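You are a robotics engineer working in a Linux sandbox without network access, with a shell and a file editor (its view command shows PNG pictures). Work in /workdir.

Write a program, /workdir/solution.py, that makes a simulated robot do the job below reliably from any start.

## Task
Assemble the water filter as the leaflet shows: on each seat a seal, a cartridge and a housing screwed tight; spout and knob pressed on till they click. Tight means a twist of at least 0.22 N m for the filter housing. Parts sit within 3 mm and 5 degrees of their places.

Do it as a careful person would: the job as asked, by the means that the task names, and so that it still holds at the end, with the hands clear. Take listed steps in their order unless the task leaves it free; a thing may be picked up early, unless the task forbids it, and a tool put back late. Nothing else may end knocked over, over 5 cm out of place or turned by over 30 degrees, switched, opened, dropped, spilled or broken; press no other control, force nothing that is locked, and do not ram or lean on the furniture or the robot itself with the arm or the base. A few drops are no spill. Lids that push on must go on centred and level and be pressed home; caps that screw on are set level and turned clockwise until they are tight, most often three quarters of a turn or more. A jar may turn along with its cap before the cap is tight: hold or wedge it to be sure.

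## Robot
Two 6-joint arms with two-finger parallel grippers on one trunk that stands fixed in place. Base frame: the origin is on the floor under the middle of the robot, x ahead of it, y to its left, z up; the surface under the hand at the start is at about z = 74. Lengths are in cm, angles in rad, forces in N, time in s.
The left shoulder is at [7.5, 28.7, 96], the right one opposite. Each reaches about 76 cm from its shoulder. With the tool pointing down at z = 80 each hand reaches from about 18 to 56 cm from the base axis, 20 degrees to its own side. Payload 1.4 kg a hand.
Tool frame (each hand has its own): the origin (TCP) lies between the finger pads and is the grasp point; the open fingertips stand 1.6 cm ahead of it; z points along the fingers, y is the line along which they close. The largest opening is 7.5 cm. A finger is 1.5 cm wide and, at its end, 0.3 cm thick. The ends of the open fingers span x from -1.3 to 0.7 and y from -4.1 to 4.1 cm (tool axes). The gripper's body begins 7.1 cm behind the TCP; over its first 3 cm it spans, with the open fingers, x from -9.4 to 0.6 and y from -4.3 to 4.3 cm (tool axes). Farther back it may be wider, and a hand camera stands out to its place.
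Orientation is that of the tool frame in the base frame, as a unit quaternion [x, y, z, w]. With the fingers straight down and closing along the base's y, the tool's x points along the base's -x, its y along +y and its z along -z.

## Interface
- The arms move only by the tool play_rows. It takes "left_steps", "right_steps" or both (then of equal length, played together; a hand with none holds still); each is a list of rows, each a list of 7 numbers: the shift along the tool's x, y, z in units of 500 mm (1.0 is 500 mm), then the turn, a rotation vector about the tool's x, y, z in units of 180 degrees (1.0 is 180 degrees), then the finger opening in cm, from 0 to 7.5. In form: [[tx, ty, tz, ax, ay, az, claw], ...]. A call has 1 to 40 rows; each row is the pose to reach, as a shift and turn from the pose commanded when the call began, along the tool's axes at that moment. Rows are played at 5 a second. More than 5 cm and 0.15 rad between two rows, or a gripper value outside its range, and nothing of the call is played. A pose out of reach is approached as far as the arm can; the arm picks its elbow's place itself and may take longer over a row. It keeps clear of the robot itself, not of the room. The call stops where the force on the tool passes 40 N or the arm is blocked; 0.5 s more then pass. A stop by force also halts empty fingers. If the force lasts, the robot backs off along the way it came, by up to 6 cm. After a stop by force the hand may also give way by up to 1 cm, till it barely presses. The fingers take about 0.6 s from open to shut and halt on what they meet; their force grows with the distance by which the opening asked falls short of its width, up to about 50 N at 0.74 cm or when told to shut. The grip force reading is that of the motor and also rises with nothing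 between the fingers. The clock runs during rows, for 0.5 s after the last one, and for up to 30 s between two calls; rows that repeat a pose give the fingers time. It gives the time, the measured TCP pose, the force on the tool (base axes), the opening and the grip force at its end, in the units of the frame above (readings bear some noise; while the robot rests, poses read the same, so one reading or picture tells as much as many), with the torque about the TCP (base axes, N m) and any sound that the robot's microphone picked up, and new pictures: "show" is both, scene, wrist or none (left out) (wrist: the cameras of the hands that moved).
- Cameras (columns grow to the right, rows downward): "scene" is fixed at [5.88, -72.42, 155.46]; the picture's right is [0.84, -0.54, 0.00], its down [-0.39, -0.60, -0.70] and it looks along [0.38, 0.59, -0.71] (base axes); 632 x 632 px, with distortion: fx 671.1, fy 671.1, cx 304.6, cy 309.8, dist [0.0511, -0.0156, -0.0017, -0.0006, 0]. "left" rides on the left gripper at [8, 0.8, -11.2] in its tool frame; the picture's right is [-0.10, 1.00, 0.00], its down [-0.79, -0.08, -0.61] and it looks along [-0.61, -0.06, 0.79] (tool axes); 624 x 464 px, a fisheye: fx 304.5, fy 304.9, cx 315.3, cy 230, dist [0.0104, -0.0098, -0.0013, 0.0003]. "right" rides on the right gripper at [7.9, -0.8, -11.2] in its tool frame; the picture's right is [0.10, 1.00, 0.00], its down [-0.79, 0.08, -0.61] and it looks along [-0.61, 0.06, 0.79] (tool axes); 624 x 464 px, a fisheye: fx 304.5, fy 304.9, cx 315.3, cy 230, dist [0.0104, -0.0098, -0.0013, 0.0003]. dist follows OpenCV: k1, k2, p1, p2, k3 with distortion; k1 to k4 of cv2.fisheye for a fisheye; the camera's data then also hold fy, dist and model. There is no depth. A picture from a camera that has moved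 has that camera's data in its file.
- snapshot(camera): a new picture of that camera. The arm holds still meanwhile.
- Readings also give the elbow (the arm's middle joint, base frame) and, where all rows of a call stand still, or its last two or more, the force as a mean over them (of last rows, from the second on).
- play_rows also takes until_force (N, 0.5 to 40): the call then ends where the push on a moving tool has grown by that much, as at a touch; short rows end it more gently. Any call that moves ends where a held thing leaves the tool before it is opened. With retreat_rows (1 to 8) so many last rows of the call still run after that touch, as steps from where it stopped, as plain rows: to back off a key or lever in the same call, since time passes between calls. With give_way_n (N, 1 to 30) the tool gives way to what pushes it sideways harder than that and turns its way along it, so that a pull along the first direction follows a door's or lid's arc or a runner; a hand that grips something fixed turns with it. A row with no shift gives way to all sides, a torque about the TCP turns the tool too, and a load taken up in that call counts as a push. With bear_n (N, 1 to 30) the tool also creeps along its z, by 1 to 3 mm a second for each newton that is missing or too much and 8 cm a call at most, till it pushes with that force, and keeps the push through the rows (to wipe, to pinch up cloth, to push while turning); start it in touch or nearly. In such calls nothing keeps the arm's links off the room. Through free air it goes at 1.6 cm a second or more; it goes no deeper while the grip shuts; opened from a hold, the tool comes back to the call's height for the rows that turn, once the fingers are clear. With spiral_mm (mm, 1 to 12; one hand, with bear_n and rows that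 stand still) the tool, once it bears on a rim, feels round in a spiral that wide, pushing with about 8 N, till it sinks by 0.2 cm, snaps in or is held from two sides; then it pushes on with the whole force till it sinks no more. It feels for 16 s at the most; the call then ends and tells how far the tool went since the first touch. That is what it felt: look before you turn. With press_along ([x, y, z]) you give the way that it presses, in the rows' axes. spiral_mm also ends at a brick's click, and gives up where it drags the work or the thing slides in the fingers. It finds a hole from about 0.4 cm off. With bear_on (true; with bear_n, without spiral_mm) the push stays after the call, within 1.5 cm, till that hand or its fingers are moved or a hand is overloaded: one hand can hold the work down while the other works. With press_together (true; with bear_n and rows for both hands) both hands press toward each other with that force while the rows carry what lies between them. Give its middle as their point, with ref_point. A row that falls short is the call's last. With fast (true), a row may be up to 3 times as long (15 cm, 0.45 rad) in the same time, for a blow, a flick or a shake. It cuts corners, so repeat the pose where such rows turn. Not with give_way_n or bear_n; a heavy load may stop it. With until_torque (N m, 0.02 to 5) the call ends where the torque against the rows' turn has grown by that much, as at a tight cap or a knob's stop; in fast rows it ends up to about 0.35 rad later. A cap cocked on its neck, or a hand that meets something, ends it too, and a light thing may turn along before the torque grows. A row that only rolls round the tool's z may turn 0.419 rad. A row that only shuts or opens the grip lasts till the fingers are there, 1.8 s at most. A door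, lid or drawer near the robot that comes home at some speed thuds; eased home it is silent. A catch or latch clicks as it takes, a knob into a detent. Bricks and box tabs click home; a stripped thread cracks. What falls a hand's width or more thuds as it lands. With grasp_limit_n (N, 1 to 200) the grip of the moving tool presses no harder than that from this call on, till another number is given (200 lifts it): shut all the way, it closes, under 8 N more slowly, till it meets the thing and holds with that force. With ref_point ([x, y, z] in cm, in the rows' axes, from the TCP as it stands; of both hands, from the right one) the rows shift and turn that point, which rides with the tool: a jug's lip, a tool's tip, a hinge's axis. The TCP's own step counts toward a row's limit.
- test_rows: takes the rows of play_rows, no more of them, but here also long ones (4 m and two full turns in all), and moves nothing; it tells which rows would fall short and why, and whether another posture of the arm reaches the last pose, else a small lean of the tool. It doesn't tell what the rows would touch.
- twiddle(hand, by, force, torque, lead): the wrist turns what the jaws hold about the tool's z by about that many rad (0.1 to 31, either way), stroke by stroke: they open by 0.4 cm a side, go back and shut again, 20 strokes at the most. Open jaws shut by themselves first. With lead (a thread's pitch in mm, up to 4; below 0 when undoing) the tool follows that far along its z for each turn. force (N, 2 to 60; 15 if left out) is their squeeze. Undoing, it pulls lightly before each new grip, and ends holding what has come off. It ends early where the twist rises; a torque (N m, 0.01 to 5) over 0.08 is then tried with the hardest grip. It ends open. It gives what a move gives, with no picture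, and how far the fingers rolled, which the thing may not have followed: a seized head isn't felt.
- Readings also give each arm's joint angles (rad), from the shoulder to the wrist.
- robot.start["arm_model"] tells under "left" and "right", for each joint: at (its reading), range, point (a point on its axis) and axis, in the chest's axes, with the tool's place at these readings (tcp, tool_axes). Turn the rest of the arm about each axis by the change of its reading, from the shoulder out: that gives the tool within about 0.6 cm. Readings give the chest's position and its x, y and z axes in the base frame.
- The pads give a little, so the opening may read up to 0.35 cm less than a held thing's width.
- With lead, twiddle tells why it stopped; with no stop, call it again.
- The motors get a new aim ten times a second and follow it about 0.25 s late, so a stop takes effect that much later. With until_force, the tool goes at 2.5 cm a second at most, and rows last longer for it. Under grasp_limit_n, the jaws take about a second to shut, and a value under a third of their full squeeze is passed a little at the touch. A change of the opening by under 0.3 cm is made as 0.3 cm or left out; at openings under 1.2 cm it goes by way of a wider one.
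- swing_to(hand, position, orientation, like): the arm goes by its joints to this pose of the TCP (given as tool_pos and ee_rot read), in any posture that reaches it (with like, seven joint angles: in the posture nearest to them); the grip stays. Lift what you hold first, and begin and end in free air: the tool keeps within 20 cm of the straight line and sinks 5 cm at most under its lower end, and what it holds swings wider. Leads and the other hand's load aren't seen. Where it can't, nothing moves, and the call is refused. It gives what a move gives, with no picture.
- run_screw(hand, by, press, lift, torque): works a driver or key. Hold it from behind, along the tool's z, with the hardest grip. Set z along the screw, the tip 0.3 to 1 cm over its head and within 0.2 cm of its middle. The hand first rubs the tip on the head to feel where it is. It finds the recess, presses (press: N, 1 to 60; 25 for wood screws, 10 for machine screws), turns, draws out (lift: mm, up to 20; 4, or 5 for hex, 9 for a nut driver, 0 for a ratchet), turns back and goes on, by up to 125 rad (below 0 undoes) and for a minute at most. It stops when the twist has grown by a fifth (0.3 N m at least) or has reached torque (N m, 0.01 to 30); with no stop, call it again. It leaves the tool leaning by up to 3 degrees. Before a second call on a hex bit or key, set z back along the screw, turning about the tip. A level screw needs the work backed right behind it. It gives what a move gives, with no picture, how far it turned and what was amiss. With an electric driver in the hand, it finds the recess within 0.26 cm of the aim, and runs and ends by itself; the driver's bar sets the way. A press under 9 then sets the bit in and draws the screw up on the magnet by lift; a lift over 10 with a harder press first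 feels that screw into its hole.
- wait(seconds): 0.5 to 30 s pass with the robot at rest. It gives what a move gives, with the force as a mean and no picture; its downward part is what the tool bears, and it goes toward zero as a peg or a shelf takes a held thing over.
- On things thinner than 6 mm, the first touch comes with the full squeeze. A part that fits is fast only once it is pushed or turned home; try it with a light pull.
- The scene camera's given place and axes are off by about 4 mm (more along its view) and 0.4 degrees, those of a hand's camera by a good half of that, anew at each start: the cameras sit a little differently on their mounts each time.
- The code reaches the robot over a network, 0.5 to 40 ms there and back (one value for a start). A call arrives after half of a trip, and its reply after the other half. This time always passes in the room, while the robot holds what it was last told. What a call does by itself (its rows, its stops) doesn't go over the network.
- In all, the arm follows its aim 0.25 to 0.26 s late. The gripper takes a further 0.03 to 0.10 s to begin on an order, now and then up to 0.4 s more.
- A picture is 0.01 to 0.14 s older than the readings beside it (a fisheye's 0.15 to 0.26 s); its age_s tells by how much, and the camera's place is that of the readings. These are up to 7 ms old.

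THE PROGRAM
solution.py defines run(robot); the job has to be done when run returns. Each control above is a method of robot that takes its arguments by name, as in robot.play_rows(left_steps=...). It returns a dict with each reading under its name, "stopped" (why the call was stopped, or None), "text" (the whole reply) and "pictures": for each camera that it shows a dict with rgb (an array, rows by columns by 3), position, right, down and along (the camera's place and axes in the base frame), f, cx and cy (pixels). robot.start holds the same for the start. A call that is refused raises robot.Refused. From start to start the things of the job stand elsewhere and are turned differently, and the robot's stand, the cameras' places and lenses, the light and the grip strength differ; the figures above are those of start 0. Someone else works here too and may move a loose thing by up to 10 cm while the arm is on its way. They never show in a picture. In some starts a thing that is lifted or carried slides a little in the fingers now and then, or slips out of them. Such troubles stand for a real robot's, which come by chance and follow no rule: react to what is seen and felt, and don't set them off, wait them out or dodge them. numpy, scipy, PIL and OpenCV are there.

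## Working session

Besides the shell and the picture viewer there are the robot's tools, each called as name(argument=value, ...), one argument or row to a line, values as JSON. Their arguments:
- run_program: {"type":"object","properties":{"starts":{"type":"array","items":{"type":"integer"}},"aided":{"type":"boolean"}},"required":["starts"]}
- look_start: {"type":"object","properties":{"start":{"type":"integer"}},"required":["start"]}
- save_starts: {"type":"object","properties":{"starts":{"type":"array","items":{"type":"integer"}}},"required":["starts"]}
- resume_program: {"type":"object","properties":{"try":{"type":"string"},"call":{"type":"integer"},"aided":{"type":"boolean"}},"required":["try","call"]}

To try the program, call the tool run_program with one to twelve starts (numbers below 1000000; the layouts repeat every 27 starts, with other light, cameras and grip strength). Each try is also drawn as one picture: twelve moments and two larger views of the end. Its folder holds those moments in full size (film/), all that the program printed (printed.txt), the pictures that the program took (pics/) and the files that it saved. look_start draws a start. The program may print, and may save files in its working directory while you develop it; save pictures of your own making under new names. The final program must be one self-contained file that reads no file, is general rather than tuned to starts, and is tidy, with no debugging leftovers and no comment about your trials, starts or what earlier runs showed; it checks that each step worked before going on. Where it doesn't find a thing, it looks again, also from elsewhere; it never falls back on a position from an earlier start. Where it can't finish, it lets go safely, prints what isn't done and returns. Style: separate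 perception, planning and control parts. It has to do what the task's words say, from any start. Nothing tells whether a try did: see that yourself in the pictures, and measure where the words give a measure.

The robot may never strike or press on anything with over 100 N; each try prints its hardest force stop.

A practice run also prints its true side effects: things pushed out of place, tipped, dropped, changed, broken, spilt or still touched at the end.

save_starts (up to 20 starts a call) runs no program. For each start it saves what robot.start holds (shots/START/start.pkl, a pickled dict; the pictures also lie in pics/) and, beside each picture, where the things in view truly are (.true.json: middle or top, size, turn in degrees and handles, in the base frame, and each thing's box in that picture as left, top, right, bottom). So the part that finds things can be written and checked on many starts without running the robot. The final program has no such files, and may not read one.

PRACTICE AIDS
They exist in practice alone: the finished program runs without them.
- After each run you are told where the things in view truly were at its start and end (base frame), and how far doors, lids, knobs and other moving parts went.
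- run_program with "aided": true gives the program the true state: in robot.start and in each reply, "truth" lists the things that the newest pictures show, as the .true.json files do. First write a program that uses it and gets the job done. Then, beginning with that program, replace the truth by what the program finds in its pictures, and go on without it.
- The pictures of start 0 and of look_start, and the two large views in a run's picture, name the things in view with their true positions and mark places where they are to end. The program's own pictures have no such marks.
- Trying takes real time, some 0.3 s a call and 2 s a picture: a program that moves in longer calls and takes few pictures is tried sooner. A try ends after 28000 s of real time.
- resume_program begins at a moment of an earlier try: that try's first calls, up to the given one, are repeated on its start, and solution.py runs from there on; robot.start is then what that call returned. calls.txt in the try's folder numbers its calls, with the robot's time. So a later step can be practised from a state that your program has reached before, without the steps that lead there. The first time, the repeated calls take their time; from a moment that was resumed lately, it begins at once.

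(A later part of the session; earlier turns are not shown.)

View /workdir/v/a.png

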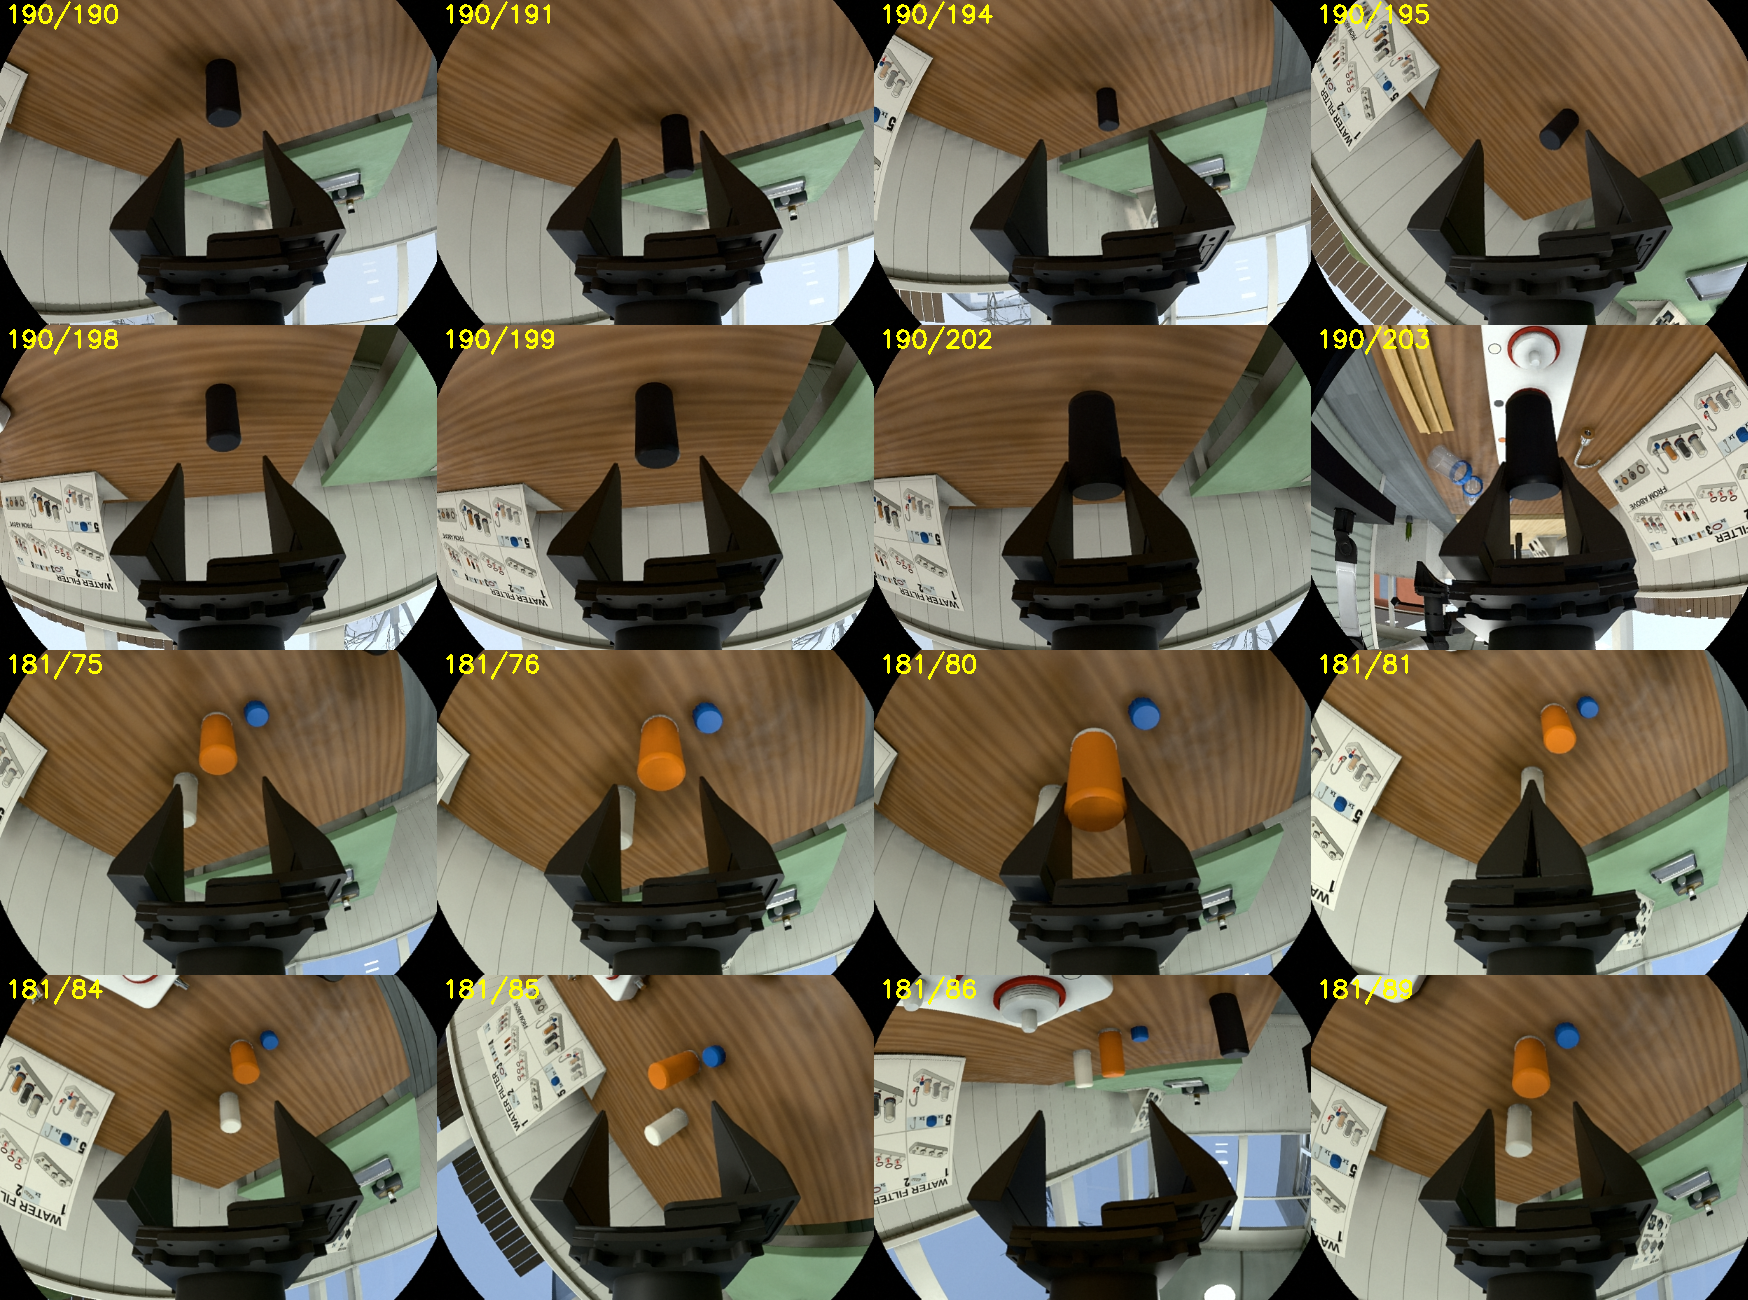

